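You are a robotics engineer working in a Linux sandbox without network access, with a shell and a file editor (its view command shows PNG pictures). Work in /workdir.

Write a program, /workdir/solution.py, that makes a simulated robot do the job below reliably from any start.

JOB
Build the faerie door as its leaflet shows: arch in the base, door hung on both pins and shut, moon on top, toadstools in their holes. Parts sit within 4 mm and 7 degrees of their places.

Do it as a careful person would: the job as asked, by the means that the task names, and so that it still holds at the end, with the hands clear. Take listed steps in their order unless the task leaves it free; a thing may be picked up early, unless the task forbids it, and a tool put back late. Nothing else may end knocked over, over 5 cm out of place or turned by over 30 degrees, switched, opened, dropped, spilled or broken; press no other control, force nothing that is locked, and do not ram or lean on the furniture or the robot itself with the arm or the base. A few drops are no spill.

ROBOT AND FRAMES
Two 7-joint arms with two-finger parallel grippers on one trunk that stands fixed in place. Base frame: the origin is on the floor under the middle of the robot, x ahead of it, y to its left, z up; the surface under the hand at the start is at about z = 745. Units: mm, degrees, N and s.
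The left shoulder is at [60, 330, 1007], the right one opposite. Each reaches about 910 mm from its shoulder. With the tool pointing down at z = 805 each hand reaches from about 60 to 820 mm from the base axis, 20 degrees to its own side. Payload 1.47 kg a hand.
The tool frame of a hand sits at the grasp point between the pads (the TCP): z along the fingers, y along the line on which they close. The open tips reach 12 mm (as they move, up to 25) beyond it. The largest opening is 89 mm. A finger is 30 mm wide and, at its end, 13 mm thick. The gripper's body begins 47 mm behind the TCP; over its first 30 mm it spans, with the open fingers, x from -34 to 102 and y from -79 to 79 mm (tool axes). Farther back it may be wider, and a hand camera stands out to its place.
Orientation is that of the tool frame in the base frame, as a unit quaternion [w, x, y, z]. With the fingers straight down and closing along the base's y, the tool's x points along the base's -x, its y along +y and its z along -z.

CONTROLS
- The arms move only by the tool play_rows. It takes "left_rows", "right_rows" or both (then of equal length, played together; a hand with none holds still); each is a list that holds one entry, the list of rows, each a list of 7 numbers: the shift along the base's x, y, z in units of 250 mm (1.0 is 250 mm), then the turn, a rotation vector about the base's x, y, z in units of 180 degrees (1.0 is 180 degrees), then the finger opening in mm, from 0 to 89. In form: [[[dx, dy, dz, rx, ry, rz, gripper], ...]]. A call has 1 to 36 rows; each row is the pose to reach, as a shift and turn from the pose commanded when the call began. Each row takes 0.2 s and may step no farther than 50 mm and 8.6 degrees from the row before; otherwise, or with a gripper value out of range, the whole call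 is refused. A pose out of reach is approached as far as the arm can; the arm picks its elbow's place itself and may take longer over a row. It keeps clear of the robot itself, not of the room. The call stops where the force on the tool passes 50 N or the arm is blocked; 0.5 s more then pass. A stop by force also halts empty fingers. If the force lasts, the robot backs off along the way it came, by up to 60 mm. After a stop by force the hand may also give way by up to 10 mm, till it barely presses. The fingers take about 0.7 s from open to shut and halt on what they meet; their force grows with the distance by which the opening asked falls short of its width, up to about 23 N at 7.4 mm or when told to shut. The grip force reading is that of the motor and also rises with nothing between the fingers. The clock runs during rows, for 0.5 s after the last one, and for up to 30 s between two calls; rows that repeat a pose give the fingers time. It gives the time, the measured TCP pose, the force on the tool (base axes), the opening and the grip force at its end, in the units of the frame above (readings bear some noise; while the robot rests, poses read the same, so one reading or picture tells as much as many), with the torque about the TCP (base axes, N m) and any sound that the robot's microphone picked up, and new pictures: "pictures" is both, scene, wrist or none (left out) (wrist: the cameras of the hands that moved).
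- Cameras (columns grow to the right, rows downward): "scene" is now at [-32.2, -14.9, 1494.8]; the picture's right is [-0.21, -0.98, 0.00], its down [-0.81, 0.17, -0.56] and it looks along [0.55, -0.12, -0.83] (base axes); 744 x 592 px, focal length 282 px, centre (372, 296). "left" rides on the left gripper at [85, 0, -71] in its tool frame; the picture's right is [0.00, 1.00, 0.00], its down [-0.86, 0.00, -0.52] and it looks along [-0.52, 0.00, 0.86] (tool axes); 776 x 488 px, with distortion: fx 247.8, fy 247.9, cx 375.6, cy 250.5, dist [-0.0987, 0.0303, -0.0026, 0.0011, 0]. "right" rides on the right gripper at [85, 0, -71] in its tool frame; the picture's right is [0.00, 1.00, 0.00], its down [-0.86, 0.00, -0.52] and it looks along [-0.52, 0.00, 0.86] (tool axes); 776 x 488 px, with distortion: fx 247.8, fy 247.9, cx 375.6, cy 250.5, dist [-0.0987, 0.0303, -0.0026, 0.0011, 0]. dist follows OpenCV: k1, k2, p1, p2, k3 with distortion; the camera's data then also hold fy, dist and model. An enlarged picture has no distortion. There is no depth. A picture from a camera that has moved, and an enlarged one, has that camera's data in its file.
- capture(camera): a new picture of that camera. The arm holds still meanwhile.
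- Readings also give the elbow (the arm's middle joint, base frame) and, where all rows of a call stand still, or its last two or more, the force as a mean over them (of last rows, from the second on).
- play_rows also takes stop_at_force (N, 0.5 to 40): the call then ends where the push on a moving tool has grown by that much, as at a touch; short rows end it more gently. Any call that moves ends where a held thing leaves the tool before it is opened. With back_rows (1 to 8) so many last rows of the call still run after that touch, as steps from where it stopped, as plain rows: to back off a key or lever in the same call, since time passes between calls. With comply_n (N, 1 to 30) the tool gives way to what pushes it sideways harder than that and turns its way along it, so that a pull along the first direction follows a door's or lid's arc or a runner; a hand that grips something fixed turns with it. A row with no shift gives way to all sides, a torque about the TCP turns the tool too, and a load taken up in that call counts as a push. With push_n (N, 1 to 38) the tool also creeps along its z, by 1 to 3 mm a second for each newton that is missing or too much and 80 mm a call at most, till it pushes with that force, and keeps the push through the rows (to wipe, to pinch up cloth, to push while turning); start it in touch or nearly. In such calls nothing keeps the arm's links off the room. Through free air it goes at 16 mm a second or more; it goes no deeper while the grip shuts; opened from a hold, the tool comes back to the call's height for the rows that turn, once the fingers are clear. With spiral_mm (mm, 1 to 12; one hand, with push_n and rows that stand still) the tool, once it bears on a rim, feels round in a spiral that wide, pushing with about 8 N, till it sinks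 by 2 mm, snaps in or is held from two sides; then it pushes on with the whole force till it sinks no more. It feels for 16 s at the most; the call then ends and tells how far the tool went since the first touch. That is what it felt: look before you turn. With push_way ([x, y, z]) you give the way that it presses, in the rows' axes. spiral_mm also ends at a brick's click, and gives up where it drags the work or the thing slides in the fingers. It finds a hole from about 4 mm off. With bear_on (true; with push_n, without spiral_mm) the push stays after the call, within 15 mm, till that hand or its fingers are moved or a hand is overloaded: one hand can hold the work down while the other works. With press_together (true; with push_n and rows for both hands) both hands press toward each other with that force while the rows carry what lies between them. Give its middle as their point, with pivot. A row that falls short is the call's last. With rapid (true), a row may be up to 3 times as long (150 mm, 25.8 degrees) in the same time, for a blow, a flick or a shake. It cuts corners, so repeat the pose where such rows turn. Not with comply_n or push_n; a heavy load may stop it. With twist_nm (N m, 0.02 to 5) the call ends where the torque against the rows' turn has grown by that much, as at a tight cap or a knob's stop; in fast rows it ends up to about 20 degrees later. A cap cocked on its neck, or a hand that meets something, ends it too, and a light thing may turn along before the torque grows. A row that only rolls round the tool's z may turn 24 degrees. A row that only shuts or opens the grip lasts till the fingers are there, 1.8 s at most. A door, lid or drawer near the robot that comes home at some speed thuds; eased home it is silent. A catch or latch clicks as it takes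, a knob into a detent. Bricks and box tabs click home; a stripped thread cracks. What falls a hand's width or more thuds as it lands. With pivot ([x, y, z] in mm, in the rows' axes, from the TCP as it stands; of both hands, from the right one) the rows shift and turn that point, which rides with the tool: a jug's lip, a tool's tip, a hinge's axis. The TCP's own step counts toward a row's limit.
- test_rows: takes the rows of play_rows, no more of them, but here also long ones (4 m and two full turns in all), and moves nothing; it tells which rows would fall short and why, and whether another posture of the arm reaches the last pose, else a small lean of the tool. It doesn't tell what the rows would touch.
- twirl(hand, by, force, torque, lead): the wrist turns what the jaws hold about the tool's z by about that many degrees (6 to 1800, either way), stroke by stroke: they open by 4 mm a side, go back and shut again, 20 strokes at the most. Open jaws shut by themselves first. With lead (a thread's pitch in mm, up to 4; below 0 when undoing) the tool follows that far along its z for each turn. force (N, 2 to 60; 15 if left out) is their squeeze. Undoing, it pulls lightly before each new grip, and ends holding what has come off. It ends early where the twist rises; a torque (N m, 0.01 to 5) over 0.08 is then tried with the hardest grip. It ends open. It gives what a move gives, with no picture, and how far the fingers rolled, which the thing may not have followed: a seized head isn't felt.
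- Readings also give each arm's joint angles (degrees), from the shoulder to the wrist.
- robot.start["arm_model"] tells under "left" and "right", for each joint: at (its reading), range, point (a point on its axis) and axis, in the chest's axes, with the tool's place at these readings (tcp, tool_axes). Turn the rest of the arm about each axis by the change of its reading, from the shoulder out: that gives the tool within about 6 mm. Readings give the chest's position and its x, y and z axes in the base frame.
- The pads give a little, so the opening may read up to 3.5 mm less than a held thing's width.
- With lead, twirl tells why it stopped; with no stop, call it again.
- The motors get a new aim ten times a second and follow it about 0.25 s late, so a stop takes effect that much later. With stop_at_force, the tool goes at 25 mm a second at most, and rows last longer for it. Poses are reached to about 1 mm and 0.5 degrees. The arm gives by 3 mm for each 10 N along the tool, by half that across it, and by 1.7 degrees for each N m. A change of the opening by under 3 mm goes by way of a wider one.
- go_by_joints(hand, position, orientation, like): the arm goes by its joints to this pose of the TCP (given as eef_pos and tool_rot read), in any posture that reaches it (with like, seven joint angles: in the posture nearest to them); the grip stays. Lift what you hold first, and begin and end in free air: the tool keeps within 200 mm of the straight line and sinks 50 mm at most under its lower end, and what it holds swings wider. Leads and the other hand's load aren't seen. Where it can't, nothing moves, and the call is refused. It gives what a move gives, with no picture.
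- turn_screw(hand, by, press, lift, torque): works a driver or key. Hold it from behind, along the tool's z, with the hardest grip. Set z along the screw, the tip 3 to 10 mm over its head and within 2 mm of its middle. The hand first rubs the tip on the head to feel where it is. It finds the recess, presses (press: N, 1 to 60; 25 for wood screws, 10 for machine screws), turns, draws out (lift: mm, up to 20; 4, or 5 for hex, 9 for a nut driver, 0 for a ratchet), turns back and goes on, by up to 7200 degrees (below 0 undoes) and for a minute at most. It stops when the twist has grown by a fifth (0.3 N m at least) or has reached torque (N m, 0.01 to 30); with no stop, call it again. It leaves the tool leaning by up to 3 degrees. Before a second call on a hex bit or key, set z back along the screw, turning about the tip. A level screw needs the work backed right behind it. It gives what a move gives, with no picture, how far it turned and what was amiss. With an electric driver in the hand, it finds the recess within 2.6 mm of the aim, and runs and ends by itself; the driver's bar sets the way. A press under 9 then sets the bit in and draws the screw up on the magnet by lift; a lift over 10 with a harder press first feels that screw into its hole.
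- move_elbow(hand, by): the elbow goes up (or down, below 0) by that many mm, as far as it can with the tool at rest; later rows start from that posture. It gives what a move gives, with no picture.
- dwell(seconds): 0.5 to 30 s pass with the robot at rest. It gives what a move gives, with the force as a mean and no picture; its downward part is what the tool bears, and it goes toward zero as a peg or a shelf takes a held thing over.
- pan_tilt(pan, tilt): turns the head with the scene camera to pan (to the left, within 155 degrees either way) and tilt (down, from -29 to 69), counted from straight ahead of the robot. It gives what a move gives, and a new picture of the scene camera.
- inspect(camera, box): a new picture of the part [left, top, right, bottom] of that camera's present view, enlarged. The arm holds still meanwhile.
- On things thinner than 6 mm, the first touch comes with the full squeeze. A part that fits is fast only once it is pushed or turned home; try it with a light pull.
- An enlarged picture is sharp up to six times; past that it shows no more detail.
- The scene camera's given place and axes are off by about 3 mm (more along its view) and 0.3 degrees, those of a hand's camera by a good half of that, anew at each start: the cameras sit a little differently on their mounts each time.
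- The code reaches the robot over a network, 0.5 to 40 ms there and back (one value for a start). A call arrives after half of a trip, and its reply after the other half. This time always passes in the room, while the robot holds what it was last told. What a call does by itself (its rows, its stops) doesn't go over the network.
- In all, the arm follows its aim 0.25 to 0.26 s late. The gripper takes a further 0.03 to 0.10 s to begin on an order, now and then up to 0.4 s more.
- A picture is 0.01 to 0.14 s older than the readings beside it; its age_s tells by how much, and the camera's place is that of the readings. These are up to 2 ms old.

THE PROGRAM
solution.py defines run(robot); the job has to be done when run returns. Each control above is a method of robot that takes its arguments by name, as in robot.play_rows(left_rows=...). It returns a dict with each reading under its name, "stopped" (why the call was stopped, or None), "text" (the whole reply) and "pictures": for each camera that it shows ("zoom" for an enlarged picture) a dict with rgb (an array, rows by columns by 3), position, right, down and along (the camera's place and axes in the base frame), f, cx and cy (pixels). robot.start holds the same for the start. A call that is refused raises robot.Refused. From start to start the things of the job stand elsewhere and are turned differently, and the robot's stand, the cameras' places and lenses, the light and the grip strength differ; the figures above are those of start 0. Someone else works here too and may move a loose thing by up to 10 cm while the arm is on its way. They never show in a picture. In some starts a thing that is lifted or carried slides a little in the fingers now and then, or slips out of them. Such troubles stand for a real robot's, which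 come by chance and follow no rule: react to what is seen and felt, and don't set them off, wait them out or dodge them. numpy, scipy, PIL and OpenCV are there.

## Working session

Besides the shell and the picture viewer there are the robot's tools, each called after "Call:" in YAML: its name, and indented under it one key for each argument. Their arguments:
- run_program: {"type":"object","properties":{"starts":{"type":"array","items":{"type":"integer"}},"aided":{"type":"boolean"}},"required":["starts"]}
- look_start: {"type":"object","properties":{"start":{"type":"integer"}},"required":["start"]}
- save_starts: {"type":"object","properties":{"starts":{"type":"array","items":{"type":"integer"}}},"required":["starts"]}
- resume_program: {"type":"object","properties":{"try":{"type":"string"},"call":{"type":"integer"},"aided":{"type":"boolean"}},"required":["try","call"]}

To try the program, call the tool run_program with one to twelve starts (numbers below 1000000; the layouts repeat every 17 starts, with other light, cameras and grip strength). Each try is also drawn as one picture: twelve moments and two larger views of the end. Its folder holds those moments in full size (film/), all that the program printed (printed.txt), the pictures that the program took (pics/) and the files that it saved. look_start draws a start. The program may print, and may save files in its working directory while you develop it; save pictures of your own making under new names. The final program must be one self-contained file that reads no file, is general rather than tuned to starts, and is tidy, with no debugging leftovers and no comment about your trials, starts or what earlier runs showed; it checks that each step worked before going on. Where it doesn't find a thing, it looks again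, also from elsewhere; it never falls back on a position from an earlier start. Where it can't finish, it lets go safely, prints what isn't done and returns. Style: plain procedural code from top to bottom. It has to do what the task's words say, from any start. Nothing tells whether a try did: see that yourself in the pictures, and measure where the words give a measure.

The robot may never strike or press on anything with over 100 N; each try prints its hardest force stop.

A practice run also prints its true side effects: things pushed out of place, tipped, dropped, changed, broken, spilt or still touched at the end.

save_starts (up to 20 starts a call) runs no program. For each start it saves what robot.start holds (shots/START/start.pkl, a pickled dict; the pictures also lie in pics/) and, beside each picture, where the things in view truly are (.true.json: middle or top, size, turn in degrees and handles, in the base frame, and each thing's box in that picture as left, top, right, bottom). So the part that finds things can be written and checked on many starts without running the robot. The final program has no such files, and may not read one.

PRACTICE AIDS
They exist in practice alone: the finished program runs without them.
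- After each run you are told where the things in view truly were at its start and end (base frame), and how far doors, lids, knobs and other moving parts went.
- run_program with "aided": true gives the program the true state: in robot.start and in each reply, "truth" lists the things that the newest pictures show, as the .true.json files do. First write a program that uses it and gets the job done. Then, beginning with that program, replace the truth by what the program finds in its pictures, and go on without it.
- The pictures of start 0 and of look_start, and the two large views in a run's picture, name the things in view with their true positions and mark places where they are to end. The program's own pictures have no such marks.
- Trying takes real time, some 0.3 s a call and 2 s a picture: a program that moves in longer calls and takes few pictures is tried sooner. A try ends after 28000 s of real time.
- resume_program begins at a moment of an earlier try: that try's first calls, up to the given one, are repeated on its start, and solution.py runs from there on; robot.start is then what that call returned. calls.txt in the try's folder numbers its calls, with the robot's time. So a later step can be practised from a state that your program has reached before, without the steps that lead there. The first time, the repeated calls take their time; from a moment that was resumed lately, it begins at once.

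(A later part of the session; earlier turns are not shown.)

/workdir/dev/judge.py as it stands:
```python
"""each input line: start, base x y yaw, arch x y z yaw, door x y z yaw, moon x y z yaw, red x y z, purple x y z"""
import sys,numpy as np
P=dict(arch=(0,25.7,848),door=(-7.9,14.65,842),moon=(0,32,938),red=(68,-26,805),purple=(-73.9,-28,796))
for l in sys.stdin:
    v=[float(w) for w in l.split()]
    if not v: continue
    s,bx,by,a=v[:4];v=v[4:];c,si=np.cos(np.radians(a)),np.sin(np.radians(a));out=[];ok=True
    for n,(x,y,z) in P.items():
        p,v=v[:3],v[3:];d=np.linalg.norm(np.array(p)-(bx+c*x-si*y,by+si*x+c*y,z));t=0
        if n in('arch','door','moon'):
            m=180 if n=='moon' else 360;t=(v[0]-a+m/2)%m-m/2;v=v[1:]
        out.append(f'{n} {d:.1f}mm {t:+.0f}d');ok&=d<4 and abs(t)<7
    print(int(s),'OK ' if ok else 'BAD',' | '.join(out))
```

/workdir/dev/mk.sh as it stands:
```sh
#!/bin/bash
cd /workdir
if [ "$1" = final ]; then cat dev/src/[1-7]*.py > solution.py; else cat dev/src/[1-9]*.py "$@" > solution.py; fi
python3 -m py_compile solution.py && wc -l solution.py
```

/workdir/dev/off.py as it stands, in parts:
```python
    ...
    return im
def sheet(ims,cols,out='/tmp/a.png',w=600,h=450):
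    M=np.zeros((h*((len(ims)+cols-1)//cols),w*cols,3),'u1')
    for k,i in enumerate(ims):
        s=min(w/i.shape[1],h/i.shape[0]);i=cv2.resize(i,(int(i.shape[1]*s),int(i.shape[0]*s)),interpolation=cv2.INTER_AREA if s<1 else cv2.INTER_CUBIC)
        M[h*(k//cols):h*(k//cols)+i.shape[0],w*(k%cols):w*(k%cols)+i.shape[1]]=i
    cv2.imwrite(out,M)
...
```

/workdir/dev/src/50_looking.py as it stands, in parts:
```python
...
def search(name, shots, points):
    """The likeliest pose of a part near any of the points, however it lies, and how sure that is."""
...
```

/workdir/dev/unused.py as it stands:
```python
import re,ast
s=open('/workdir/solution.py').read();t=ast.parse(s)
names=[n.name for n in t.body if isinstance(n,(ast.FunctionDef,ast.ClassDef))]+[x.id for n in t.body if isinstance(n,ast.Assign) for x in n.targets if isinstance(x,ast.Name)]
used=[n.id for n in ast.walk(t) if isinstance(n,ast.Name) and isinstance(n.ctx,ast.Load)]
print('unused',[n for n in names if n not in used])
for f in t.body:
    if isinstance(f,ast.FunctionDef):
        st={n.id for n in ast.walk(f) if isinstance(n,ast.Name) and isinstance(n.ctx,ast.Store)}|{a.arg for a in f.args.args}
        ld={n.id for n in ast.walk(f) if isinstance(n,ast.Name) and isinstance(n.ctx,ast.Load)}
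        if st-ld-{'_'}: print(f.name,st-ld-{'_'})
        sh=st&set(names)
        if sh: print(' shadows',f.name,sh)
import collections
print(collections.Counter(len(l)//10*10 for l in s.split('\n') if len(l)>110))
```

```bash
cd /workdir && dev/mk.sh final && python3 dev/unused.py; python3 -m pyflakes solution.py 2>&1 | head; grep -nE "open\(|pickle|truth|import |print\(|start [0-9]|trial|debug|TODO" solution.py
```

```text
1960 solution.py
unused ['run']
Counter({110: 73, 120: 3})
python3.13: No module named pyflakes
7:from functools import lru_cache
8:from itertools import product
10:import cv2
11:import numpy as np
12:from scipy.spatial import ConvexHull
13:from scipy.spatial.transform import Rotation
1255:    print(f'The {name} is not to be found.')
1876:            print(setback)
1901:            print(f'{name}: {setback}')
1958:        print(setback)
1960:    print('Not done: ' + ', '.join(left) if left else 'The faerie door is built.')
```

Call:
run_program:
  starts: [107,108,109,110,111,112,113,114,115,116,117,118]

```text
start 107: the program ran to its end; ended at 696 s after 328 calls; force stops 0; side effects: none; picture: runs/033_start107/film.png
truly, at the start (base frame, mm): mossy base middle [509.0, -199.0, 768.0], turned -44.0 degrees; stone arch middle [489.0, 83.0, 835.0], turned -90.0 degrees; teal faerie door middle [380.0, 91.0, 810.0], turned -90.0 degrees; gold moon topper middle [338.0, -303.0, 752.0], turned -138.0 degrees; red toadstool middle [261.0, 58.0, 783.0], turned -77.0 degrees; purple toadstool middle [442.0, -33.0, 783.0], turned -170.0 degrees; door leaflet middle [693.0, 227.0, 878.0], turned -88.0 degrees; faerie door project board middle [424.0, -47.0, 755.0], turned -90.0 degrees; folded green t-shirt middle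 [407.0, 405.0, 776.0], turned -89.0 degrees; folded green t-shirt middle [417.0, 410.0, 755.0], turned -91.0 degrees; purple t-shirt middle [431.0, -538.0, 783.0]; laundry tray middle [427.0, -530.0, 772.0], turned -90.0 degrees
truly, at the end (base frame, mm): mossy base middle [509.0, -199.0, 768.0], turned -44.0 degrees; stone arch middle [527.0, -182.0, 848.0], turned -44.0 degrees; teal faerie door middle [514.0, -184.0, 842.0], turned -44.0 degrees; gold moon topper middle [532.0, -178.0, 938.0], turned -46.0 degrees; red toadstool middle [540.0, -267.0, 805.0], turned -77.0 degrees; purple toadstool middle [436.0, -168.0, 796.0], turned 162.0 degrees; folded green t-shirt middle [407.0, 405.0, 776.0], turned -89.0 degrees; folded green t-shirt middle [417.0, 410.0, 755.0], turned -91.0 degrees; purple t-shirt middle [431.0, -538.0, 783.0]
moon: the moon is not where it was
purple: the purple left the fingers
The faerie door is built.

start 108: the program ran to its end; ended at 694 s after 310 calls; force stops 0; side effects: none; picture: runs/033_start108/film.png
truly, at the start (base frame, mm): mossy base middle [626.0, -206.0, 768.0], turned -68.0 degrees; stone arch middle [580.0, 40.0, 835.0], turned -90.0 degrees; teal faerie door middle [472.0, 48.0, 810.0], turned -90.0 degrees; gold moon topper middle [341.0, -272.0, 760.0], turned -156.0 degrees; red toadstool middle [379.0, -313.0, 766.0], turned -175.0 degrees; purple toadstool middle [338.0, -204.0, 774.0], turned 13.0 degrees; faerie door project board middle [517.0, -90.0, 755.0], turned -90.0 degrees; purple t-shirt middle [531.0, -588.0, 783.0]; laundry tray middle [527.0, -580.0, 772.0], turned -90.0 degrees; folded green t-shirt middle [507.0, 356.0, 776.0], turned -89.0 degrees
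truly, at the end (base frame, mm): mossy base middle [626.0, -206.0, 768.0], turned -68.0 degrees; stone arch middle [649.0, -197.0, 848.0], turned -68.0 degrees; teal faerie door middle [636.0, -194.0, 842.0], turned -67.0 degrees; gold moon topper middle [656.0, -195.0, 938.0], turned -69.0 degrees; red toadstool middle [627.0, -279.0, 805.0], turned 168.0 degrees; purple toadstool middle [571.0, -148.0, 796.0], turned 42.0 degrees; folded green t-shirt middle [507.0, 356.0, 776.0], turned -89.0 degrees; folded green t-shirt middle [517.0, 360.0, 755.0], turned -91.0 degrees; sign letter a middle [387.0, 547.0, 751.0], turned -70.0 degrees
The faerie door is built.

start 109: the program ran to its end; ended at 662 s after 299 calls; force stops 0; side effects: none; picture: runs/033_start109/film.png
truly, at the start (base frame, mm): mossy base middle [614.0, -78.0, 768.0], turned 91.0 degrees; stone arch middle [580.0, 140.0, 835.0], turned -90.0 degrees; teal faerie door middle [472.0, 148.0, 810.0], turned -90.0 degrees; gold moon topper middle [346.0, 112.0, 763.0], turned -75.0 degrees; red toadstool middle [479.0, 57.0, 792.0], turned 71.0 degrees; purple toadstool middle [378.0, -123.0, 783.0], turned -103.0 degrees; faerie door project board middle [517.0, 10.0, 755.0], turned -90.0 degrees; purple t-shirt middle [531.0, -488.0, 783.0]; folded green t-shirt middle [507.0, 456.0, 776.0], turned -89.0 degrees; laundry tray middle [527.0, -480.0, 772.0], turned -90.0 degrees; folded green t-shirt middle [517.0, 460.0, 755.0], turned -91.0 degrees
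truly, at the end (base frame, mm): mossy base middle [614.0, -78.0, 768.0], turned 91.0 degrees; stone arch middle [589.0, -79.0, 848.0], turned 91.0 degrees; teal faerie door middle [600.0, -86.0, 842.0], turned 92.0 degrees; gold moon topper middle [583.0, -79.0, 938.0], turned -89.0 degrees; red toadstool middle [640.0, -10.0, 805.0], turned 73.0 degrees; purple toadstool middle [645.0, -151.0, 796.0], turned -102.0 degrees; folded green t-shirt middle [507.0, 456.0, 776.0], turned -89.0 degrees; folded green t-shirt middle [517.0, 460.0, 755.0], turned -91.0 degrees; purple t-shirt middle [531.0, -488.0, 783.0]
arch: the arch left the fingers
The faerie door is built.

start 110: the program ran to its end; ended at 576 s after 243 calls; force stops 0; side effects: none; picture: runs/033_start110/film.png
truly, at the start (base frame, mm): mossy base middle [490.0, -262.0, 768.0], turned -97.0 degrees; stone arch middle [521.0, 8.0, 835.0], turned -90.0 degrees; teal faerie door middle [413.0, 15.0, 810.0], turned -90.0 degrees; gold moon topper middle [633.0, -165.0, 763.0], turned 58.0 degrees; red toadstool middle [638.0, -81.0, 783.0], turned 9.0 degrees; purple toadstool middle [373.0, -399.0, 774.0], turned -138.0 degrees; folded green t-shirt middle [457.0, 305.0, 776.0], turned -89.0 degrees; faerie door project board middle [459.0, -123.0, 755.0], turned -90.0 degrees; folded green t-shirt middle [467.0, 310.0, 755.0], turned -91.0 degrees
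truly, at the end (base frame, mm): mossy base middle [490.0, -262.0, 768.0], turned -97.0 degrees; stone arch middle [515.0, -265.0, 848.0], turned -97.0 degrees; teal faerie door middle [505.0, -256.0, 842.0], turned -97.0 degrees; gold moon topper middle [521.0, -266.0, 938.0], turned 82.0 degrees; red toadstool middle [455.0, -326.0, 805.0], turned 15.0 degrees; purple toadstool middle [471.0, -185.0, 796.0], turned -84.0 degrees; folded green t-shirt middle [457.0, 305.0, 776.0], turned -89.0 degrees; folded green t-shirt middle [467.0, 310.0, 755.0], turned -91.0 degrees; half moon middle [422.0, 503.0, 751.0], turned -65.0 degrees; sign letter a middle [337.0, 497.0, 751.0], turned -70.0 degrees
The faerie door is built.

start 111: the program ran to its end; ended at 861 s after 343 calls; force stops 0; side effects: toadstool purple on the floor; picture: runs/033_start111/film.png
truly, at the start (base frame, mm): mossy base middle [633.0, -77.0, 768.0], turned -22.0 degrees; stone arch middle [582.0, 199.0, 835.0], turned -90.0 degrees; teal faerie door middle [473.0, 207.0, 810.0], turned -90.0 degrees; gold moon topper middle [343.0, 49.0, 763.0], turned 48.0 degrees; red toadstool middle [444.0, 106.0, 792.0], turned 72.0 degrees; purple toadstool middle [353.0, -148.0, 774.0], turned -32.0 degrees; faerie door project board middle [519.0, 69.0, 755.0], turned -90.0 degrees; folded green t-shirt middle [507.0, 506.0, 776.0], turned -89.0 degrees; folded green t-shirt middle [517.0, 510.0, 755.0], turned -91.0 degrees
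truly, at the end (base frame, mm): mossy base middle [633.0, -77.0, 768.0], turned -22.0 degrees; stone arch middle [643.0, -53.0, 848.0], turned -22.0 degrees; teal faerie door middle [631.0, -60.0, 842.0], turned -22.0 degrees; gold moon topper middle [645.0, -47.0, 938.0], turned -24.0 degrees; red toadstool middle [687.0, -126.0, 805.0], turned 73.0 degrees; purple toadstool middle [409.0, -59.0, 13.0], turned -53.0 degrees; folded green t-shirt middle [507.0, 506.0, 776.0], turned -89.0 degrees; purple t-shirt middle [531.0, -438.0, 783.0]; folded green t-shirt middle [517.0, 510.0, 755.0], turned -91.0 degrees
purple: the purple is not where it was
The purple is not to be found.
Not done: purple

start 112: the program ran to its end; ended at 595 s after 280 calls; force stops 0; side effects: none; picture: runs/033_start112/film.png
truly, at the start (base frame, mm): mossy base middle [571.0, -259.0, 768.0], turned -26.0 degrees; stone arch middle [530.0, 40.0, 835.0], turned -90.0 degrees; teal faerie door middle [422.0, 48.0, 810.0], turned -90.0 degrees; gold moon topper middle [442.0, -49.0, 772.0], turned 76.0 degrees; red toadstool middle [307.0, -134.0, 783.0], turned -164.0 degrees; purple toadstool middle [391.0, -312.0, 783.0], turned -21.0 degrees; faerie door project board middle [467.0, -90.0, 755.0], turned -90.0 degrees; door leaflet middle [779.0, 113.0, 878.0], turned -95.0 degrees; purple t-shirt middle [481.0, -588.0, 783.0]; laundry tray middle [477.0, -580.0, 772.0], turned -90.0 degrees; folded green t-shirt middle [457.0, 355.0, 776.0], turned -89.0 degrees
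truly, at the end (base frame, mm): mossy base middle [571.0, -259.0, 768.0], turned -26.0 degrees; stone arch middle [582.0, -237.0, 848.0], turned -26.0 degrees; teal faerie door middle [571.0, -243.0, 842.0], turned -25.0 degrees; gold moon topper middle [585.0, -231.0, 938.0], turned 155.0 degrees; red toadstool middle [622.0, -313.0, 805.0], turned 110.0 degrees; purple toadstool middle [492.0, -253.0, 796.0], turned 128.0 degrees; folded green t-shirt middle [457.0, 355.0, 776.0], turned -89.0 degrees; folded green t-shirt middle [467.0, 360.0, 755.0], turned -91.0 degrees; half moon middle [422.0, 553.0, 751.0], turned -65.0 degrees; sign letter a middle [337.0, 547.0, 751.0], turned -70.0 degrees
purple: there is no clear path for the purple
The faerie door is built.

start 113: the program ran to its end; ended at 509 s after 248 calls; force stops 0; side effects: none; picture: runs/033_start113/film.png
truly, at the start (base frame, mm): mossy base middle [480.0, -65.0, 768.0], turned -134.0 degrees; stone arch middle [484.0, 213.0, 835.0], turned -92.0 degrees; teal faerie door middle [376.0, 225.0, 810.0], turned -92.0 degrees; gold moon topper middle [307.0, 163.0, 772.0], turned -128.0 degrees; red toadstool middle [322.0, -233.0, 783.0], turned 139.0 degrees; purple toadstool middle [408.0, 138.0, 783.0], turned 166.0 degrees; faerie door project board middle [416.0, 85.0, 755.0], turned -92.0 degrees; purple t-shirt middle [431.0, -438.0, 783.0]; laundry tray middle [427.0, -430.0, 772.0], turned -90.0 degrees; door leaflet middle [731.0, 200.0, 878.0], turned -89.0 degrees
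truly, at the end (base frame, mm): mossy base middle [480.0, -65.0, 768.0], turned -134.0 degrees; stone arch middle [497.0, -83.0, 848.0], turned -134.0 degrees; teal faerie door middle [495.0, -70.0, 842.0], turned -134.0 degrees; gold moon topper middle [501.0, -87.0, 938.0], turned -132.0 degrees; red toadstool middle [413.0, -95.0, 805.0], turned 136.0 degrees; purple toadstool middle [510.0, 7.0, 796.0], turned 169.0 degrees; purple t-shirt middle [431.0, -438.0, 783.0]; folded green t-shirt middle [407.0, 505.0, 776.0], turned -89.0 degrees; laundry tray middle [427.0, -430.0, 772.0], turned -90.0 degrees; folded green t-shirt middle [417.0, 510.0, 755.0], turned -91.0 degrees
The faerie door is built.

start 114: the program ran to its end; ended at 515 s after 232 calls; force stops 0; side effects: none; picture: runs/033_start114/film.png
truly, at the start (base frame, mm): mossy base middle [506.0, -314.0, 768.0], turned -147.0 degrees; stone arch middle [594.0, 11.0, 835.0], turned -97.0 degrees; teal faerie door middle [487.0, 33.0, 810.0], turned -97.0 degrees; gold moon topper middle [496.0, -68.0, 772.0], turned -113.0 degrees; red toadstool middle [346.0, -216.0, 783.0], turned 123.0 degrees; purple toadstool middle [378.0, -92.0, 783.0], turned 131.0 degrees; faerie door project board middle [514.0, -110.0, 755.0], turned -97.0 degrees; purple t-shirt middle [531.0, -588.0, 783.0]; laundry tray middle [527.0, -580.0, 772.0], turned -90.0 degrees; door leaflet middle [843.0, 126.0, 878.0], turned -93.0 degrees; folded green t-shirt middle [507.0, 356.0, 776.0], turned -89.0 degrees
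truly, at the end (base frame, mm): mossy base middle [507.0, -314.0, 768.0], turned -147.0 degrees; stone arch middle [520.0, -335.0, 848.0], turned -147.0 degrees; teal faerie door middle [521.0, -322.0, 842.0], turned -147.0 degrees; gold moon topper middle [524.0, -340.0, 938.0], turned -147.0 degrees; red toadstool middle [435.0, -329.0, 805.0], turned 118.0 degrees; purple toadstool middle [553.0, -250.0, 796.0], turned 131.0 degrees; folded green t-shirt middle [507.0, 356.0, 776.0], turned -89.0 degrees; folded green t-shirt middle [517.0, 360.0, 755.0], turned -91.0 degrees; sign letter a middle [387.0, 547.0, 751.0], turned -70.0 degrees
The faerie door is built.

start 115: the program ran to its end; ended at 961 s after 423 calls; force stops 0; side effects: none; picture: runs/033_start115/film.png
truly, at the start (base frame, mm): mossy base middle [481.0, -158.0, 768.0], turned 161.0 degrees; stone arch middle [513.0, 103.0, 835.0], turned -94.0 degrees; teal faerie door middle [405.0, 119.0, 810.0], turned -94.0 degrees; gold moon topper middle [620.0, 96.0, 763.0], turned -90.0 degrees; red toadstool middle [305.0, -9.0, 792.0], turned -121.0 degrees; purple toadstool middle [365.0, -344.0, 774.0], turned -115.0 degrees; faerie door project board middle [440.0, -22.0, 755.0], turned -94.0 degrees; door leaflet middle [770.0, 159.0, 878.0], turned -97.0 degrees; folded green t-shirt middle [457.0, 405.0, 776.0], turned -89.0 degrees; folded green t-shirt middle [467.0, 410.0, 755.0], turned -91.0 degrees; purple t-shirt middle [481.0, -538.0, 783.0]; laundry tray middle [477.0, -530.0, 772.0], turned -90.0 degrees
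truly, at the end (base frame, mm): mossy base middle [481.0, -158.0, 768.0], turned 161.0 degrees; stone arch middle [476.0, -175.0, 848.0], turned 161.0 degrees; teal faerie door middle [488.0, -163.0, 840.0], turned 154.0 degrees; gold moon topper middle [477.0, -172.0, 938.0], turned -12.0 degrees; red toadstool middle [425.0, -111.0, 805.0], turned -123.0 degrees; purple toadstool middle [560.0, -154.0, 796.0], turned -116.0 degrees; folded green t-shirt middle [457.0, 405.0, 776.0], turned -89.0 degrees; folded green t-shirt middle [467.0, 410.0, 755.0], turned -91.0 degrees
arch: the arch left the fingers
arch: the arch left the fingers
arch: the arch left the fingers
moon: the moon left the fingers
The faerie door is built.

start 116: the program ran to its end; ended at 622 s after 301 calls; force stops 0; side effects: none; picture: runs/033_start116/film.png
truly, at the start (base frame, mm): mossy base middle [544.0, -176.0, 768.0], turned -7.0 degrees; stone arch middle [480.0, 90.0, 835.0], turned -90.0 degrees; teal faerie door middle [372.0, 98.0, 810.0], turned -90.0 degrees; gold moon topper middle [251.0, -76.0, 763.0], turned 58.0 degrees; red toadstool middle [503.0, -50.0, 792.0], turned -34.0 degrees; purple toadstool middle [390.0, 16.0, 783.0], turned 121.0 degrees; faerie door project board middle [417.0, -40.0, 755.0], turned -90.0 degrees; door leaflet middle [732.0, 179.0, 878.0], turned -86.0 degrees; folded green t-shirt middle [407.0, 405.0, 776.0], turned -89.0 degrees; purple t-shirt middle [431.0, -538.0, 783.0]; laundry tray middle [427.0, -530.0, 772.0], turned -90.0 degrees; folded green t-shirt middle [417.0, 410.0, 755.0], turned -91.0 degrees
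truly, at the end (base frame, mm): mossy base middle [544.0, -176.0, 768.0], turned -7.0 degrees; stone arch middle [548.0, -151.0, 848.0], turned -7.0 degrees; teal faerie door middle [539.0, -161.0, 842.0], turned -7.0 degrees; gold moon topper middle [549.0, -145.0, 938.0], turned -6.0 degrees; red toadstool middle [610.0, -210.0, 805.0], turned -29.0 degrees; purple toadstool middle [468.0, -196.0, 796.0], turned 123.0 degrees; folded green t-shirt middle [407.0, 405.0, 776.0], turned -89.0 degrees; folded green t-shirt middle [417.0, 410.0, 755.0], turned -91.0 degrees; purple t-shirt middle [431.0, -538.0, 783.0]
moon: there is no clear path for the moon
The faerie door is built.

start 117: the program ran to its end; ended at 553 s after 254 calls; force stops 0; side effects: none; picture: runs/033_start117/film.png
truly, at the start (base frame, mm): mossy base middle [489.0, -66.0, 768.0], turned -154.0 degrees; stone arch middle [488.0, 109.0, 835.0], turned -91.0 degrees; teal faerie door middle [380.0, 118.0, 810.0], turned -91.0 degrees; gold moon topper middle [262.0, 50.0, 763.0], turned 141.0 degrees; red toadstool middle [604.0, 147.0, 762.0], turned 98.0 degrees; purple toadstool middle [234.0, -173.0, 774.0], turned -16.0 degrees; faerie door project board middle [422.0, -20.0, 755.0], turned -91.0 degrees; folded green t-shirt middle [407.0, 455.0, 776.0], turned -89.0 degrees; folded green t-shirt middle [417.0, 459.0, 755.0], turned -91.0 degrees; door leaflet middle [738.0, 209.0, 878.0], turned -89.0 degrees; purple t-shirt middle [431.0, -488.0, 783.0]
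truly, at the end (base frame, mm): mossy base middle [489.0, -66.0, 768.0], turned -154.0 degrees; stone arch middle [499.0, -89.0, 848.0], turned -154.0 degrees; teal faerie door middle [502.0, -76.0, 842.0], turned -153.0 degrees; gold moon topper middle [501.0, -94.0, 938.0], turned -154.0 degrees; red toadstool middle [416.0, -72.0, 805.0], turned 113.0 degrees; purple toadstool middle [543.0, -8.0, 796.0], turned -20.0 degrees; folded green t-shirt middle [407.0, 455.0, 776.0], turned -89.0 degrees; folded green t-shirt middle [417.0, 459.0, 755.0], turned -91.0 degrees; purple t-shirt middle [431.0, -488.0, 783.0]; laundry tray middle [427.0, -480.0, 772.0], turned -90.0 degrees
The faerie door is built.

start 118: the program ran to its end; ended at 534 s after 234 calls; force stops 0; side effects: none; picture: runs/033_start118/film.png
truly, at the start (base frame, mm): mossy base middle [511.0, -66.0, 768.0], turned -172.0 degrees; stone arch middle [478.0, 102.0, 835.0], turned -90.0 degrees; teal faerie door middle [370.0, 111.0, 810.0], turned -90.0 degrees; gold moon topper middle [345.0, -332.0, 763.0], turned -19.0 degrees; red toadstool middle [302.0, -32.0, 792.0], turned 170.0 degrees; purple toadstool middle [236.0, -282.0, 774.0], turned 96.0 degrees; faerie door project board middle [414.0, -27.0, 755.0], turned -90.0 degrees; door leaflet middle [745.0, 173.0, 878.0], turned -90.0 degrees; folded green t-shirt middle [407.0, 405.0, 776.0], turned -89.0 degrees; folded green t-shirt middle [417.0, 410.0, 755.0], turned -91.0 degrees
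truly, at the end (base frame, mm): mossy base middle [511.0, -66.0, 768.0], turned -172.0 degrees; stone arch middle [513.0, -91.0, 848.0], turned -172.0 degrees; teal faerie door middle [520.0, -79.0, 842.0], turned -171.0 degrees; gold moon topper middle [515.0, -97.0, 938.0], turned 9.0 degrees; red toadstool middle [439.0, -49.0, 805.0], turned 167.0 degrees; purple toadstool middle [579.0, -27.0, 796.0], turned 96.0 degrees; folded green t-shirt middle [407.0, 405.0, 776.0], turned -89.0 degrees; folded green t-shirt middle [417.0, 410.0, 755.0], turned -91.0 degrees; purple t-shirt middle [431.0, -538.0, 783.0]
The faerie door is built.
```

```bash
cd /workdir && python3 dev/judge.py <<'E'
107 509 -199 -44 527 -182 848 -44 514 -184 842 -44 532 -178 938 -46 540 -267 805 436 -168 796
108 626 -206 -68 649 -197 848 -68 636 -194 842 -67 656 -195 938 -69 627 -279 805 571 -148 796
109 614 -78 91 589 -79 848 91 600 -86 842 92 583 -79 938 -89 640 -10 805 645 -151 796
110 490 -262 -97 515 -265 848 -97 505 -256 842 -97 521 -266 938 82 455 -326 805 471 -185 796
111 633 -77 -22 643 -53 848 -22 631 -60 842 -22 645 -47 938 -24 687 -126 805 409 -59 13
112 571 -259 -26 582 -237 848 -26 571 -243 842 -25 585 -231 938 155 622 -313 805 492 -253 796
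113 480 -65 -134 497 -83 848 -134 495 -70 842 -134 501 -87 938 -132 413 -95 805 510 7 796
114 507 -314 -147 520 -335 848 -147 521 -322 842 -147 524 -340 938 -147 435 -329 805 553 -250 796
115 481 -158 161 476 -175 848 161 488 -163 840 154 477 -172 938 -12 425 -111 805 560 -154 796
116 544 -176 -7 548 -151 848 -7 539 -161 842 -7 549 -145 938 -6 610 -210 805 468 -196 796
117 489 -66 -154 499 -89 848 -154 502 -76 842 -153 501 -94 938 -154 416 -72 805 543 -8 796
118 511 -66 -172 513 -91 848 -172 520 -79 842 -171 515 -97 938 9 439 -49 805 579 -27 796
E
ls runs/033_start115 runs/033_start115/pics | head -20; ls runs/033_start115/pics | wc -l
```

```text
107 OK  arch 1.5mm +0d | door 1.1mm +0d | moon 2.2mm -2d | red 2.1mm +0d | purple 0.4mm +0d
108 OK  arch 1.0mm +0d | door 1.0mm +1d | moon 1.0mm -1d | red 0.4mm +0d | purple 1.4mm +0d
109 OK  arch 0.9mm +0d | door 0.5mm +1d | moon 1.1mm +0d | red 1.3mm +0d | purple 1.8mm +0d
110 OK  arch 0.5mm +0d | door 0.5mm +0d | moon 0.8mm -1d | red 1.0mm +0d | purple 0.3mm +0d
111 BAD arch 0.4mm +0d | door 0.5mm +0d | moon 0.3mm -2d | red 0.9mm +0d | purple 796.5mm +0d
112 OK  arch 1.1mm +0d | door 0.9mm +1d | moon 0.8mm +1d | red 1.5mm +0d | purple 1.3mm +0d
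113 OK  arch 1.5mm +0d | door 1.1mm +0d | moon 2.0mm +2d | red 1.4mm +0d | purple 1.3mm +0d
114 OK  arch 1.1mm +0d | door 0.6mm +0d | moon 0.9mm +0d | red 0.8mm +0d | purple 0.8mm +0d
115 BAD arch 8.0mm +0d | door 12.4mm -7d | moon 17.5mm +7d | red 0.3mm +0d | purple 1.6mm +0d
116 OK  arch 1.0mm +0d | door 1.2mm +0d | moon 1.3mm +1d | red 1.7mm +0d | purple 1.4mm +0d
117 OK  arch 1.3mm +0d | door 0.6mm +1d | moon 2.2mm +0d | red 0.7mm +0d | purple 0.5mm +0d
118 OK  arch 1.6mm +0d | door 1.0mm +1d | moon 0.8mm +1d | red 1.3mm +0d | purple 1.6mm +0d
runs/033_start115:
calls.txt
film
film.png
pics
printed.txt
solution.py

runs/033_start115/pics:
000_left.json
000_left.png
000_right.json
000_right.png
000_scene.json
000_scene.png
005_scene.json
005_scene.png
006_zoom.json
006_zoom.png
009_zoom.json
332
```

View /workdir/runs/033_start115/film.png

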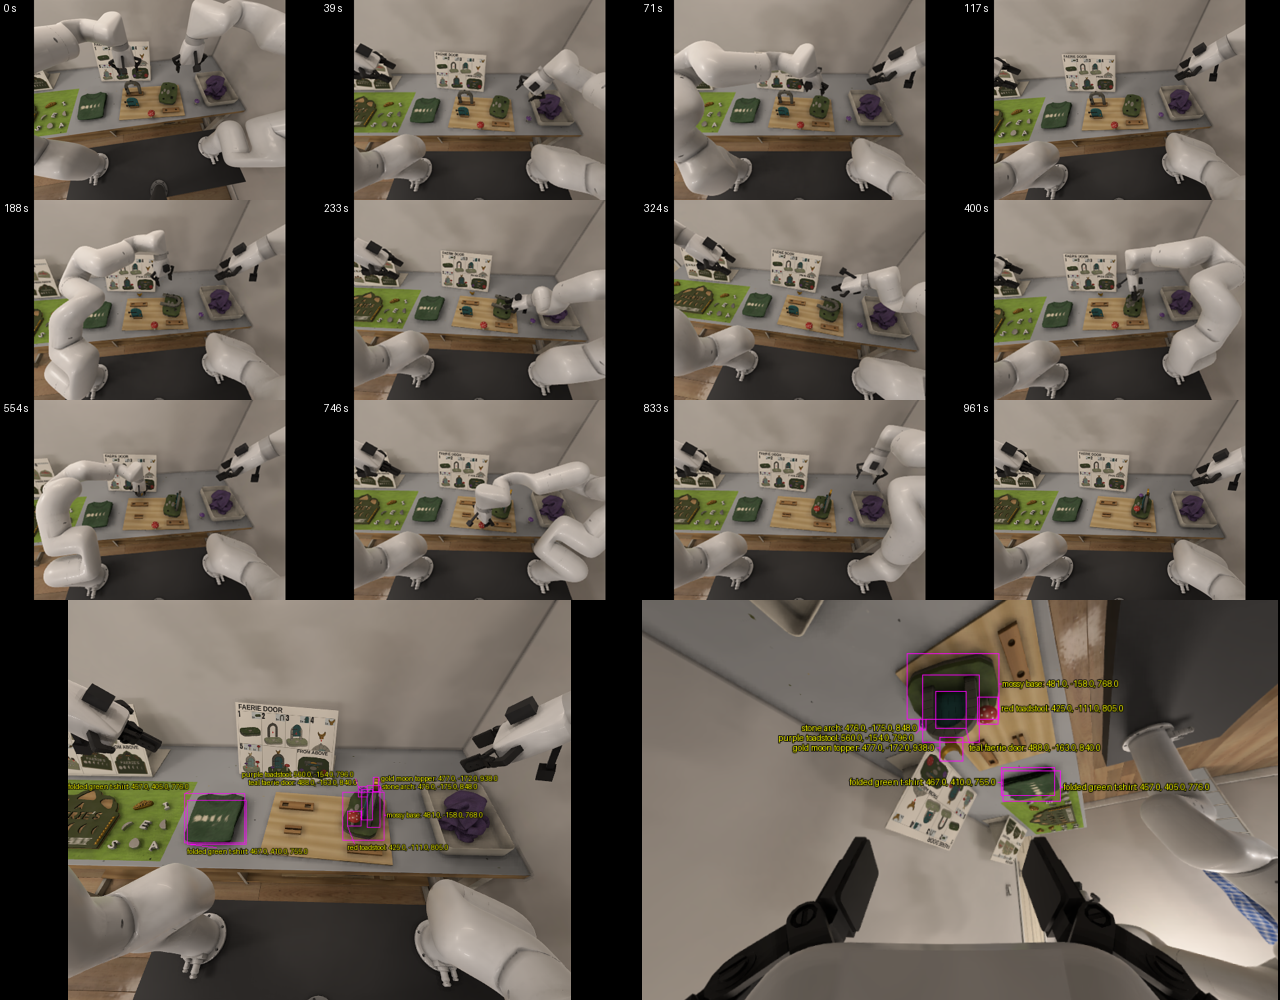

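View /workdir/runs/033_start111/film.png

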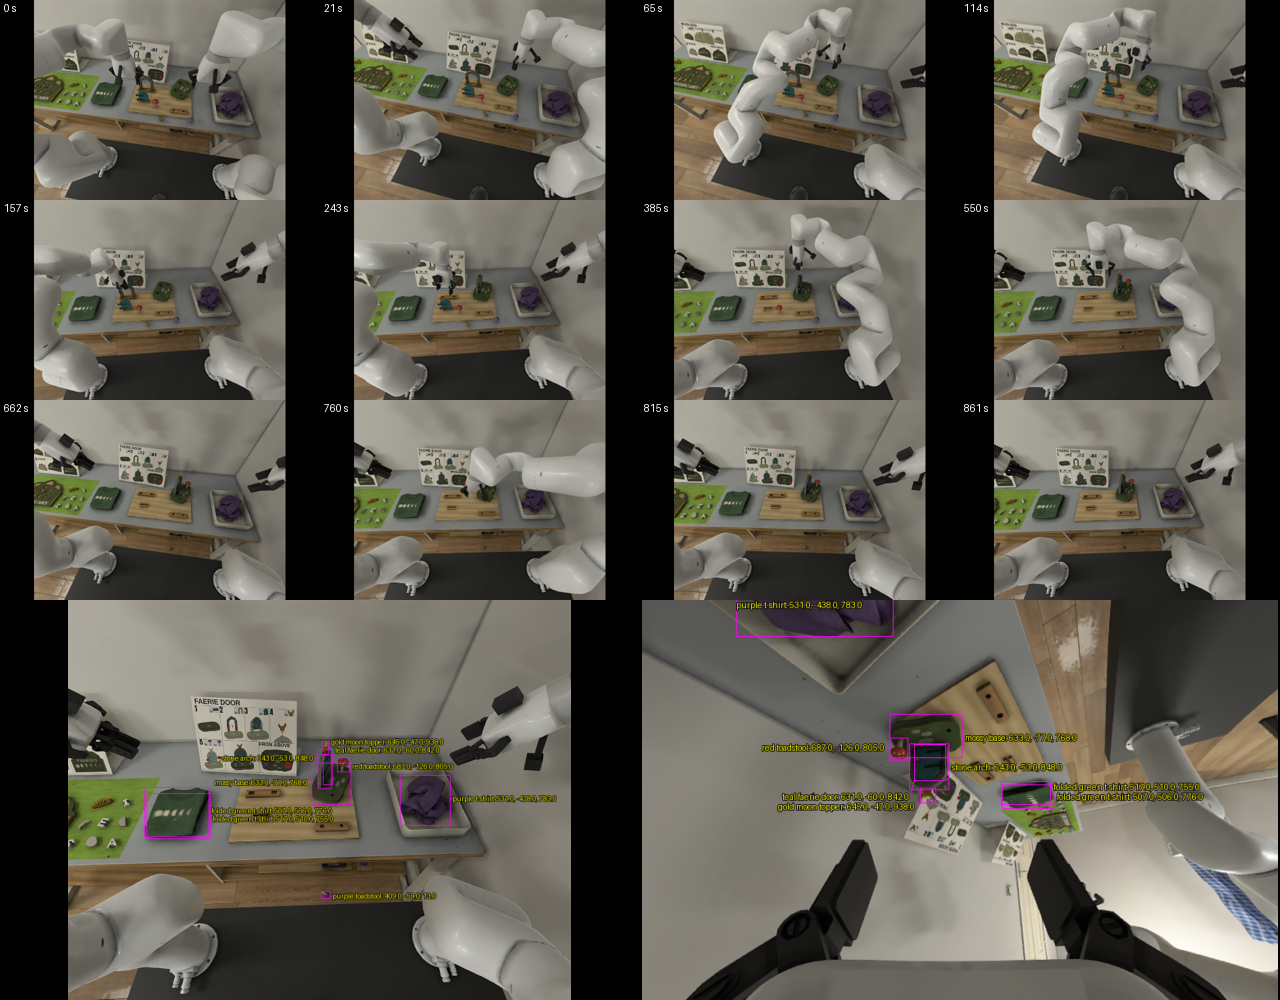

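```bash
cd /workdir && cat runs/033_start111/calls.txt | awk '$1>=205 && $1<=262' | tr '\n' ';' ; echo; ls runs/033_start111/pics/*.png | sed 's/.*\///' | tr '\n' ' '; cat runs/033_start111/pics/006_zoom.json | head -40 | tr -d '\n '; ls runs/033_start111/film
```

```text
205 463.9 s inspect;206 463.9 s inspect;207 463.9 s inspect;208 465.8 s play_rows;209 466.6 s play_rows;210 469.9 s play_rows;211 469.9 s inspect;212 469.9 s inspect;213 470.0 s inspect;214 472.3 s play_rows;215 474.8 s play_rows;216 478.4 s play_rows;217 478.5 s inspect;218 485.6 s play_rows;219 485.6 s inspect;220 493.9 s play_rows;221 495.8 s play_rows;222 495.8 s inspect;223 501.3 s play_rows;224 501.3 s inspect;225 511.3 s play_rows;226 513.2 s play_rows;227 513.2 s inspect;228 516.1 s play_rows;229 520.9 s play_rows;230 521.0 s inspect;231 526.8 s play_rows;232 526.8 s inspect;233 529.2 s play_rows;234 536.3 s play_rows;235 536.3 s inspect;236 542.6 s play_rows;237 542.7 s inspect;238 550.0 s play_rows;239 550.0 s inspect;240 552.7 s go_by_joints;241 553.8 s pan_tilt;242 553.8 s inspect;243 559.4 s go_by_joints;244 564.3 s play_rows;245 564.3 s inspect;246 569.8 s play_rows;247 569.8 s inspect;248 572.2 s play_rows;249 580.1 s play_rows;250 582.0 s play_rows;251 582.1 s inspect;252 588.6 s play_rows;253 588.6 s inspect;254 596.5 s play_rows;255 598.9 s play_rows;256 598.9 s inspect;257 600.3 s play_rows;258 602.3 s go_by_joints;259 603.4 s pan_tilt;260 603.4 s inspect;261 608.2 s go_by_joints;262 614.1 s play_rows;
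000_left.png 000_right.png 000_scene.png 005_scene.png 006_zoom.png 007_scene.png 008_zoom.png 009_scene.png 010_zoom.png 014_zoom.png 018_zoom.png 021_zoom.png 025_zoom.png 033_zoom.png 037_zoom.png 040_zoom.png 043_zoom.png 047_zoom.png 050_zoom.png 054_zoom.png 058_scene.png 059_zoom.png 063_zoom.png 066_zoom.png 069_zoom.png 079_zoom.png 080_zoom.png 081_zoom.png 086_zoom.png 087_zoom.png 088_zoom.png 089_zoom.png 094_zoom.png 095_zoom.png 096_zoom.png 101_zoom.png 102_zoom.png 103_zoom.png 104_zoom.png 106_zoom.png 107_zoom.png 108_zoom.png 109_zoom.png 117_zoom.png 118_zoom.png 119_zoom.png 120_zoom.png 124_zoom.png 128_zoom.png 130_zoom.png 133_zoom.png 135_zoom.png 141_zoom.png 142_zoom.png 143_zoom.png 148_zoom.png 149_zoom.png 150_zoom.png 151_zoom.png 154_zoom.png 155_zoom.png 156_zoom.png 160_zoom.png 161_zoom.png 162_zoom.png 170_zoom.png 173_zoom.png 180_zoom.png 182_zoom.png 185_zoom.png 187_zoom.png 189_zoom.png 197_zoom.png 198_zoom.png 199_zoom.png 204_zoom.png 205_zoom.png 206_zoom.png 207_zoom.png 212_zoom.png 213_zoom.png 214_zoom.png 218_zoom.png 221_zoom.png 223_zoom.png 225_zoom.png 227_zoom.png 235_zoom.png 236_zoom.png 237_zoom.png 241_zoom.png 242_zoom.png 243_zoom.png 244_zoom.png 248_zoom.png 249_zoom.png 250_zoom.png 254_zoom.png 256_zoom.png 260_zoom.png 262_zoom.png 265_zoom.png 269_zoom.png 271_zoom.png 274_zoom.png 276_zoom.png 279_zoom.png 281_scene.png 282_zoom.png 285_zoom.png 287_zoom.png 291_zoom.png 294_zoom.png 297_zoom.png 300_scene.png 301_zoom.png 304_zoom.png 307_zoom.png 311_zoom.png 314_zoom.png 316_zoom.png 318_scene.png 319_zoom.png 322_zoom.png 324_zoom.png 328_zoom.png 332_zoom.png 334_zoom.png 336_scene.png 337_zoom.png 340_zoom.png 342_zoom.png 346_zoom.png 348_zoom.png 352_zoom.png 355_scene.png 356_zoom.png 359_zoom.png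 361_zoom.png 363_zoom.png 365_zoom.png 367_zoom.png 371_scene.png 372_zoom.png 375_zoom.png 377_zoom.png 380_zoom.png 382_zoom.png 384_zoom.png 388_scene.png 389_zoom.png {"position":[-26.9,0.1,1499.4],"right":[0.0014,-1.0,0.0],"down":[-0.7883,-0.0011,-0.6153],"along":[0.6153,0.0009,-0.7883],"f":499.5,"cx":399.0,"cy":231.4,"age_s":0.03}00_0s.png
01_21s.png
02_65s.png
03_114s.png
04_157s.png
05_243s.png
06_385s.png
07_550s.png
08_662s.png
09_760s.png
10_815s.png
11_861s.png
```

```bash
cat > /tmp/p.py <<'E'
import sys,cv2,glob,numpy as np
run=sys.argv[1];ims=[]
for n in sys.argv[2:]:
    f=glob.glob(f'/workdir/runs/{run}/pics/{int(n):03d}_*.png')[0];im=cv2.imread(f);cv2.putText(im,n,(5,30),0,1,(0,255,255),2);ims.append(im)
cols=3 if len(ims)<=9 else 4;w=1560//cols;h=w*2//3
M=np.zeros((h*((len(ims)+cols-1)//cols),w*cols,3),'u1')
for k,i in enumerate(ims):
    s=min(w/i.shape[1],h/i.shape[0]);i=cv2.resize(i,(int(i.shape[1]*s),int(i.shape[0]*s)),interpolation=cv2.INTER_AREA)
    M[h*(k//cols):h*(k//cols)+i.shape[0],w*(k%cols):w*(k%cols)+i.shape[1]]=i
cv2.imwrite('/tmp/a.png',M)
E
cd /workdir && python3 /tmp/p.py 033_start111 59 254 256 260 262 265 269 271 282
```

```text
(no output)
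```

View /tmp/a.png

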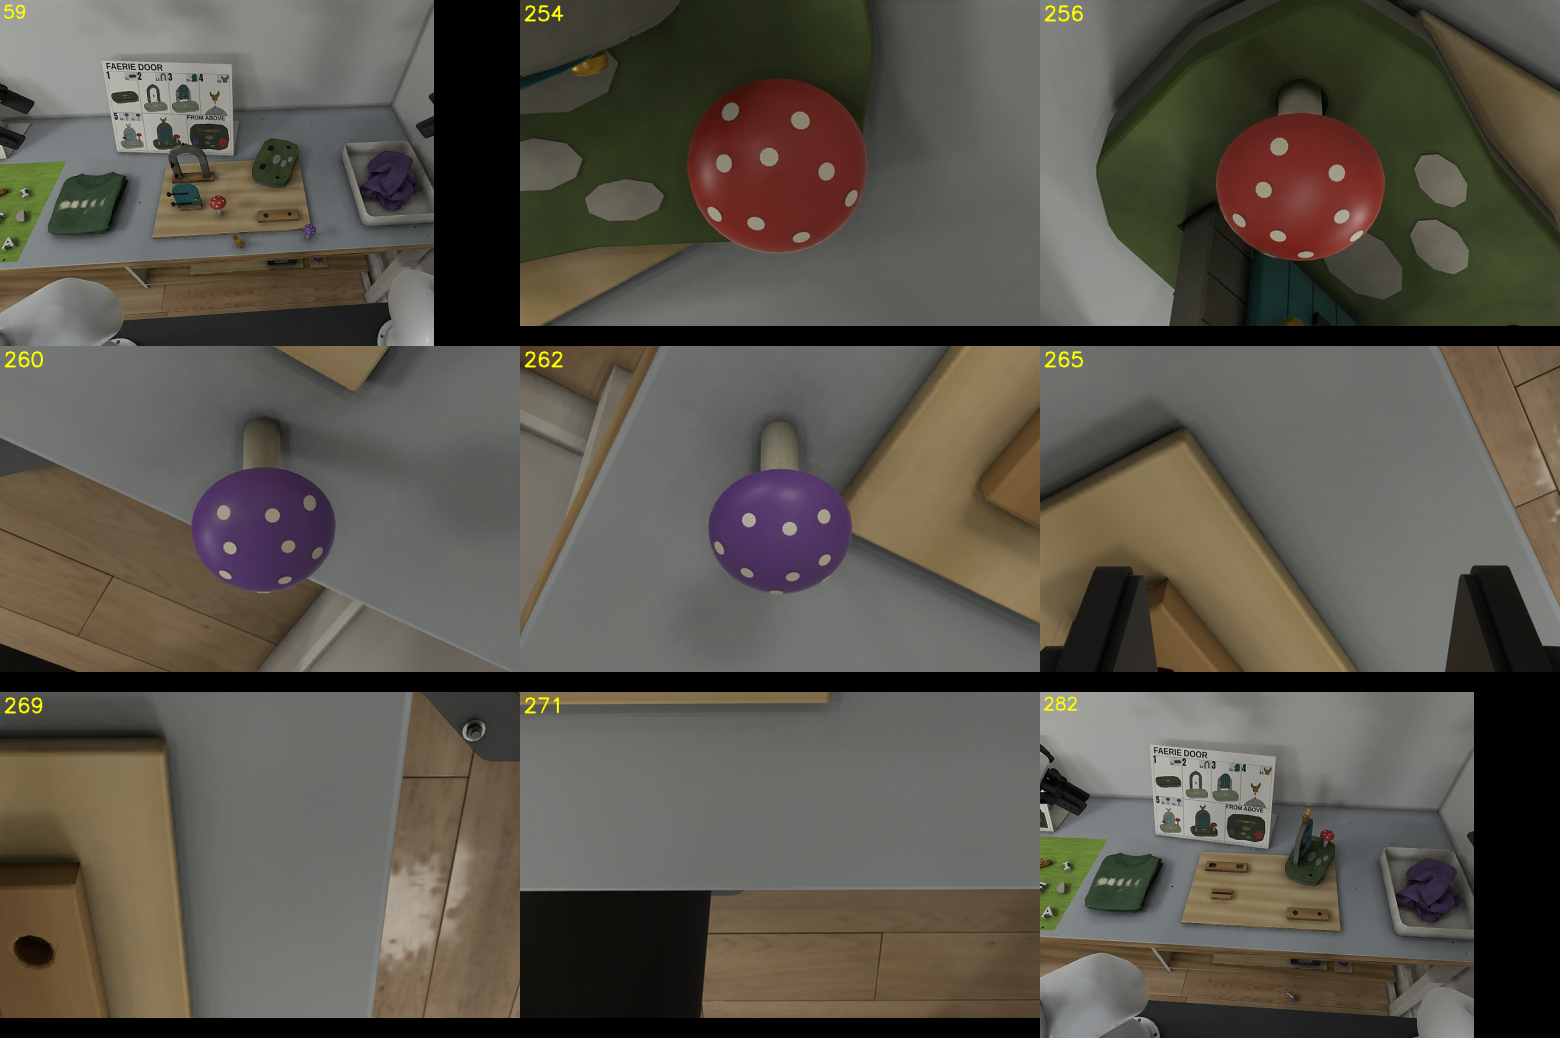

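```bash
cd /workdir && python3 - <<'E'
import re,glob,numpy as np
for f in sorted(glob.glob('runs/0[123][0-9]_*/log.txt')):
    r=int(f.split('/')[1][:3])
    if r<18 or r in (21,22,23,24,28,29): continue
    L=open(f).read().split('\n')
    for i,l in enumerate(L):
        m=re.search(r'!! take the (\w+) is not where',l)
        if not m: continue
        n=m[1]
        def last(j,step):
            while 0<=j<len(L):
                k=re.search(r'(?:measure|search) '+n+r' .*?<(.*?) yaw(\S+) z\((.*?)\)>(?: sure |,)([\d.]+)',L[j])
                if k and float(k[4])>.45: return np.array(k[1].split(','),float),float(k[3].split(',')[2])
                j+=step
        a=last(i-2,-1);b=last(i+1,1)
        if a[1]<-.9: 
            j=i-2
            while True:
                k=re.search(r'measure '+n+r' .*?<(.*?) yaw(\S+) z\((.*?)\)> sure ([\d.]+)',L[j]);j-=1
                if k and float(k[3].split(',')[2])>-.9: a=np.array(k[1].split(','),float),float(k[3].split(',')[2]);break
        p=[x for x in L[i-4:i] if ' play ' in x][-1]
        print(f.split('/')[1],n,a[0],a[1],'->',b and b[0],b and b[1],'d',b and (b[0]-a[0]).round(),re.search(r'play.*?>',p)[0][:40],re.search(r'F \[.*?\]',p)[0])
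E
```

```text
018_start24 red [479.   57.3 753.9] 1.0 -> [554.1 105.4 826.6] -0.96 d [75. 48. 73.] play r 20 <479.1,56.7,874.9 yaw39.6 z(-0 F [ 0.2  0.7 -0.3]
019_start31 arch [486.8  91.  754.1] 1.0 -> [486.8  90.4 755.2] 1.0 d [ 0. -1.  1.] play r 13 <486.5,92.6,960.5 yaw90.1 z(0. F [-0.1  0.1  1.2]
020_start35 red [327.2 129.9 752. ] 1.0 -> [321.8  74.8 760.5] 0.24 d [ -5. -55.   8.] play r 17 <327.1,129.4,873.0 yaw11.7 z(0 F [-0.1  0.5 -0.1]
020_start38 red [ 462.  -211.3  744.7] 1.0 -> [ 441.3 -229.4  750.7] 0.29 d [-21. -18.   6.] play r 35 <461.8,-211.0,865.7 yaw-59.8 z F [ 0.2 -0.3 -0.5]
025_start45 red [ 322.3 -233.   743.8] 1.0 -> [ 349.  -219.5  751.3] 0.29 d [27. 14.  8.] play l 20 <317.5,-224.1,864.3 yaw-63.6 z F [0.  0.  0.8]
025_start47 purple [ 364.5 -343.6  744.8] 1.0 -> [ 402.7 -362.8  798.5] -0.89 d [ 38. -19.  54.] play r 23 <371.9,-337.3,847.5 yaw41.6 z( F [-0.7  0.6 -0.4]
026_start55 red [ 462.1 -211.6  744.6] 1.0 -> [ 473.2 -239.7  752.2] 0.26 d [ 11. -28.   8.] play r 35 <461.3,-210.6,865.6 yaw-63.1 z F [-0.1 -0.2 -0.1]
027_start72 red [ 462.  -211.5  743.7] 1.0 -> [ 441.3 -202.1  750.4] 0.28 d [-21.   9.   7.] play r 35 <461.6,-210.8,864.7 yaw-57.2 z F [-1.  -0.5  0.2]
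031_start85 purple [344.2 -20.9 753.7] 1.0 -> [359.8  18.5 760.5] 0.24 d [16. 39.  7.] play r 29 <345.4,-30.8,856.4 yaw98.0 z(- F [0.5 0.3 0.2]
031_start87 purple [ 614.  -151.5  744.3] 1.0 -> [ 644.2 -182.8  749.2] 0.29 d [ 30. -31.   5.] play r 29 <597.2,-161.6,845.3 yaw31.0 z( F [-1.1  0.3 -0.3]
031_start92 red [478.9  57.5 751.8] 1.0 -> [475.   -3.5 760.2] 0.27 d [ -4. -61.   8.] play r 42 <478.7,57.2,872.8 yaw-179.3 z( F [-0.6 -0.1 -0.8]
032_start101 purple [ 236.2 -281.5  744. ] 1.0 -> [ 246.  -291.9  748.7] 0.23 d [ 10. -10.   5.] play l 24 <235.3,-281.5,847.3 yaw79.1 z( F [-0.4  0.2  0.4]
032_start104 purple [ 613.8 -151.8  743.9] 1.0 -> [ 613.5 -153.6  750.4] 0.27 d [-0. -2.  6.] play r 33 <613.8,-151.6,847.2 yaw135.4 z F [ 0.   1.1 -0.7]
```

```bash
cd /workdir && cat runs/033_start115/calls.txt | awk '$1>=370' | tr '\n' ';' | sed 's/ s / /g;s/play_rows/P/g;s/inspect/i/g'; echo; ls runs/033_start115/pics/*.png | sed 's/.*\///;s/_zoom.png//' | tr '\n' ' '
```

```text
370 820.8 P;371 820.8 i;372 825.4 P;373 825.4 i;374 832.9 P;375 832.9 i;376 840.7 P;377 842.1 P;378 842.1 i;379 851.3 P;380 852.8 move_elbow;381 852.8 i;382 853.5 P;383 854.2 P;384 855.0 P;385 857.5 P;386 858.2 P;387 858.9 P;388 859.6 P;389 861.7 P;390 864.5 P;391 864.5 i;392 864.5 i;393 864.5 i;394 881.6 P;395 895.6 P;396 896.9 P;397 896.9 i;398 897.0 i;399 897.0 i;400 897.1 i;401 898.9 P;402 899.6 P;403 900.3 P;404 904.0 P;405 904.0 i;406 904.0 i;407 904.0 i;408 906.2 P;409 908.6 P;410 913.9 P;411 913.9 i;412 919.5 P;413 919.5 i;414 928.1 P;415 934.2 P;416 934.2 i;417 942.3 P;418 948.4 P;419 948.4 i;420 954.9 P;421 954.9 i;422 956.9 P;423 960.9 go_by_joints;
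000_left.png 000_right.png 000_scene.png 005_scene.png 006 009 012 015 019 026 030 035 038 043 047 050 053_scene.png 054 058 061 064 074 075 076 081 084 088 091_scene.png 092 095 098 101 110 111 112 119 122 126 129_scene.png 130 133 135 139 150 154 156 159_scene.png 160 163 165 169 174 175 176 181 182 183 184 188 189 190 193 194 195 200 202 204 206 208 219 220 221 224 225 226 227 231 232 233 238 239 240 244 246 253 255 261 264 266 275 276 277 281 285 287 290_scene.png 291 294 296 311 313 316 323 324 325 329 330 331 332 336 337 338 339 341 342 343 344 348 349 350 354 356 359 361 365 373 374 375 378 379 380 381 385 386 387 388 390 391 392 393 400 401 402 403 407 411 414 416 419 422 425 435 436 437 442 443 444 445 450 451 452 456 458 462 465 467 
```

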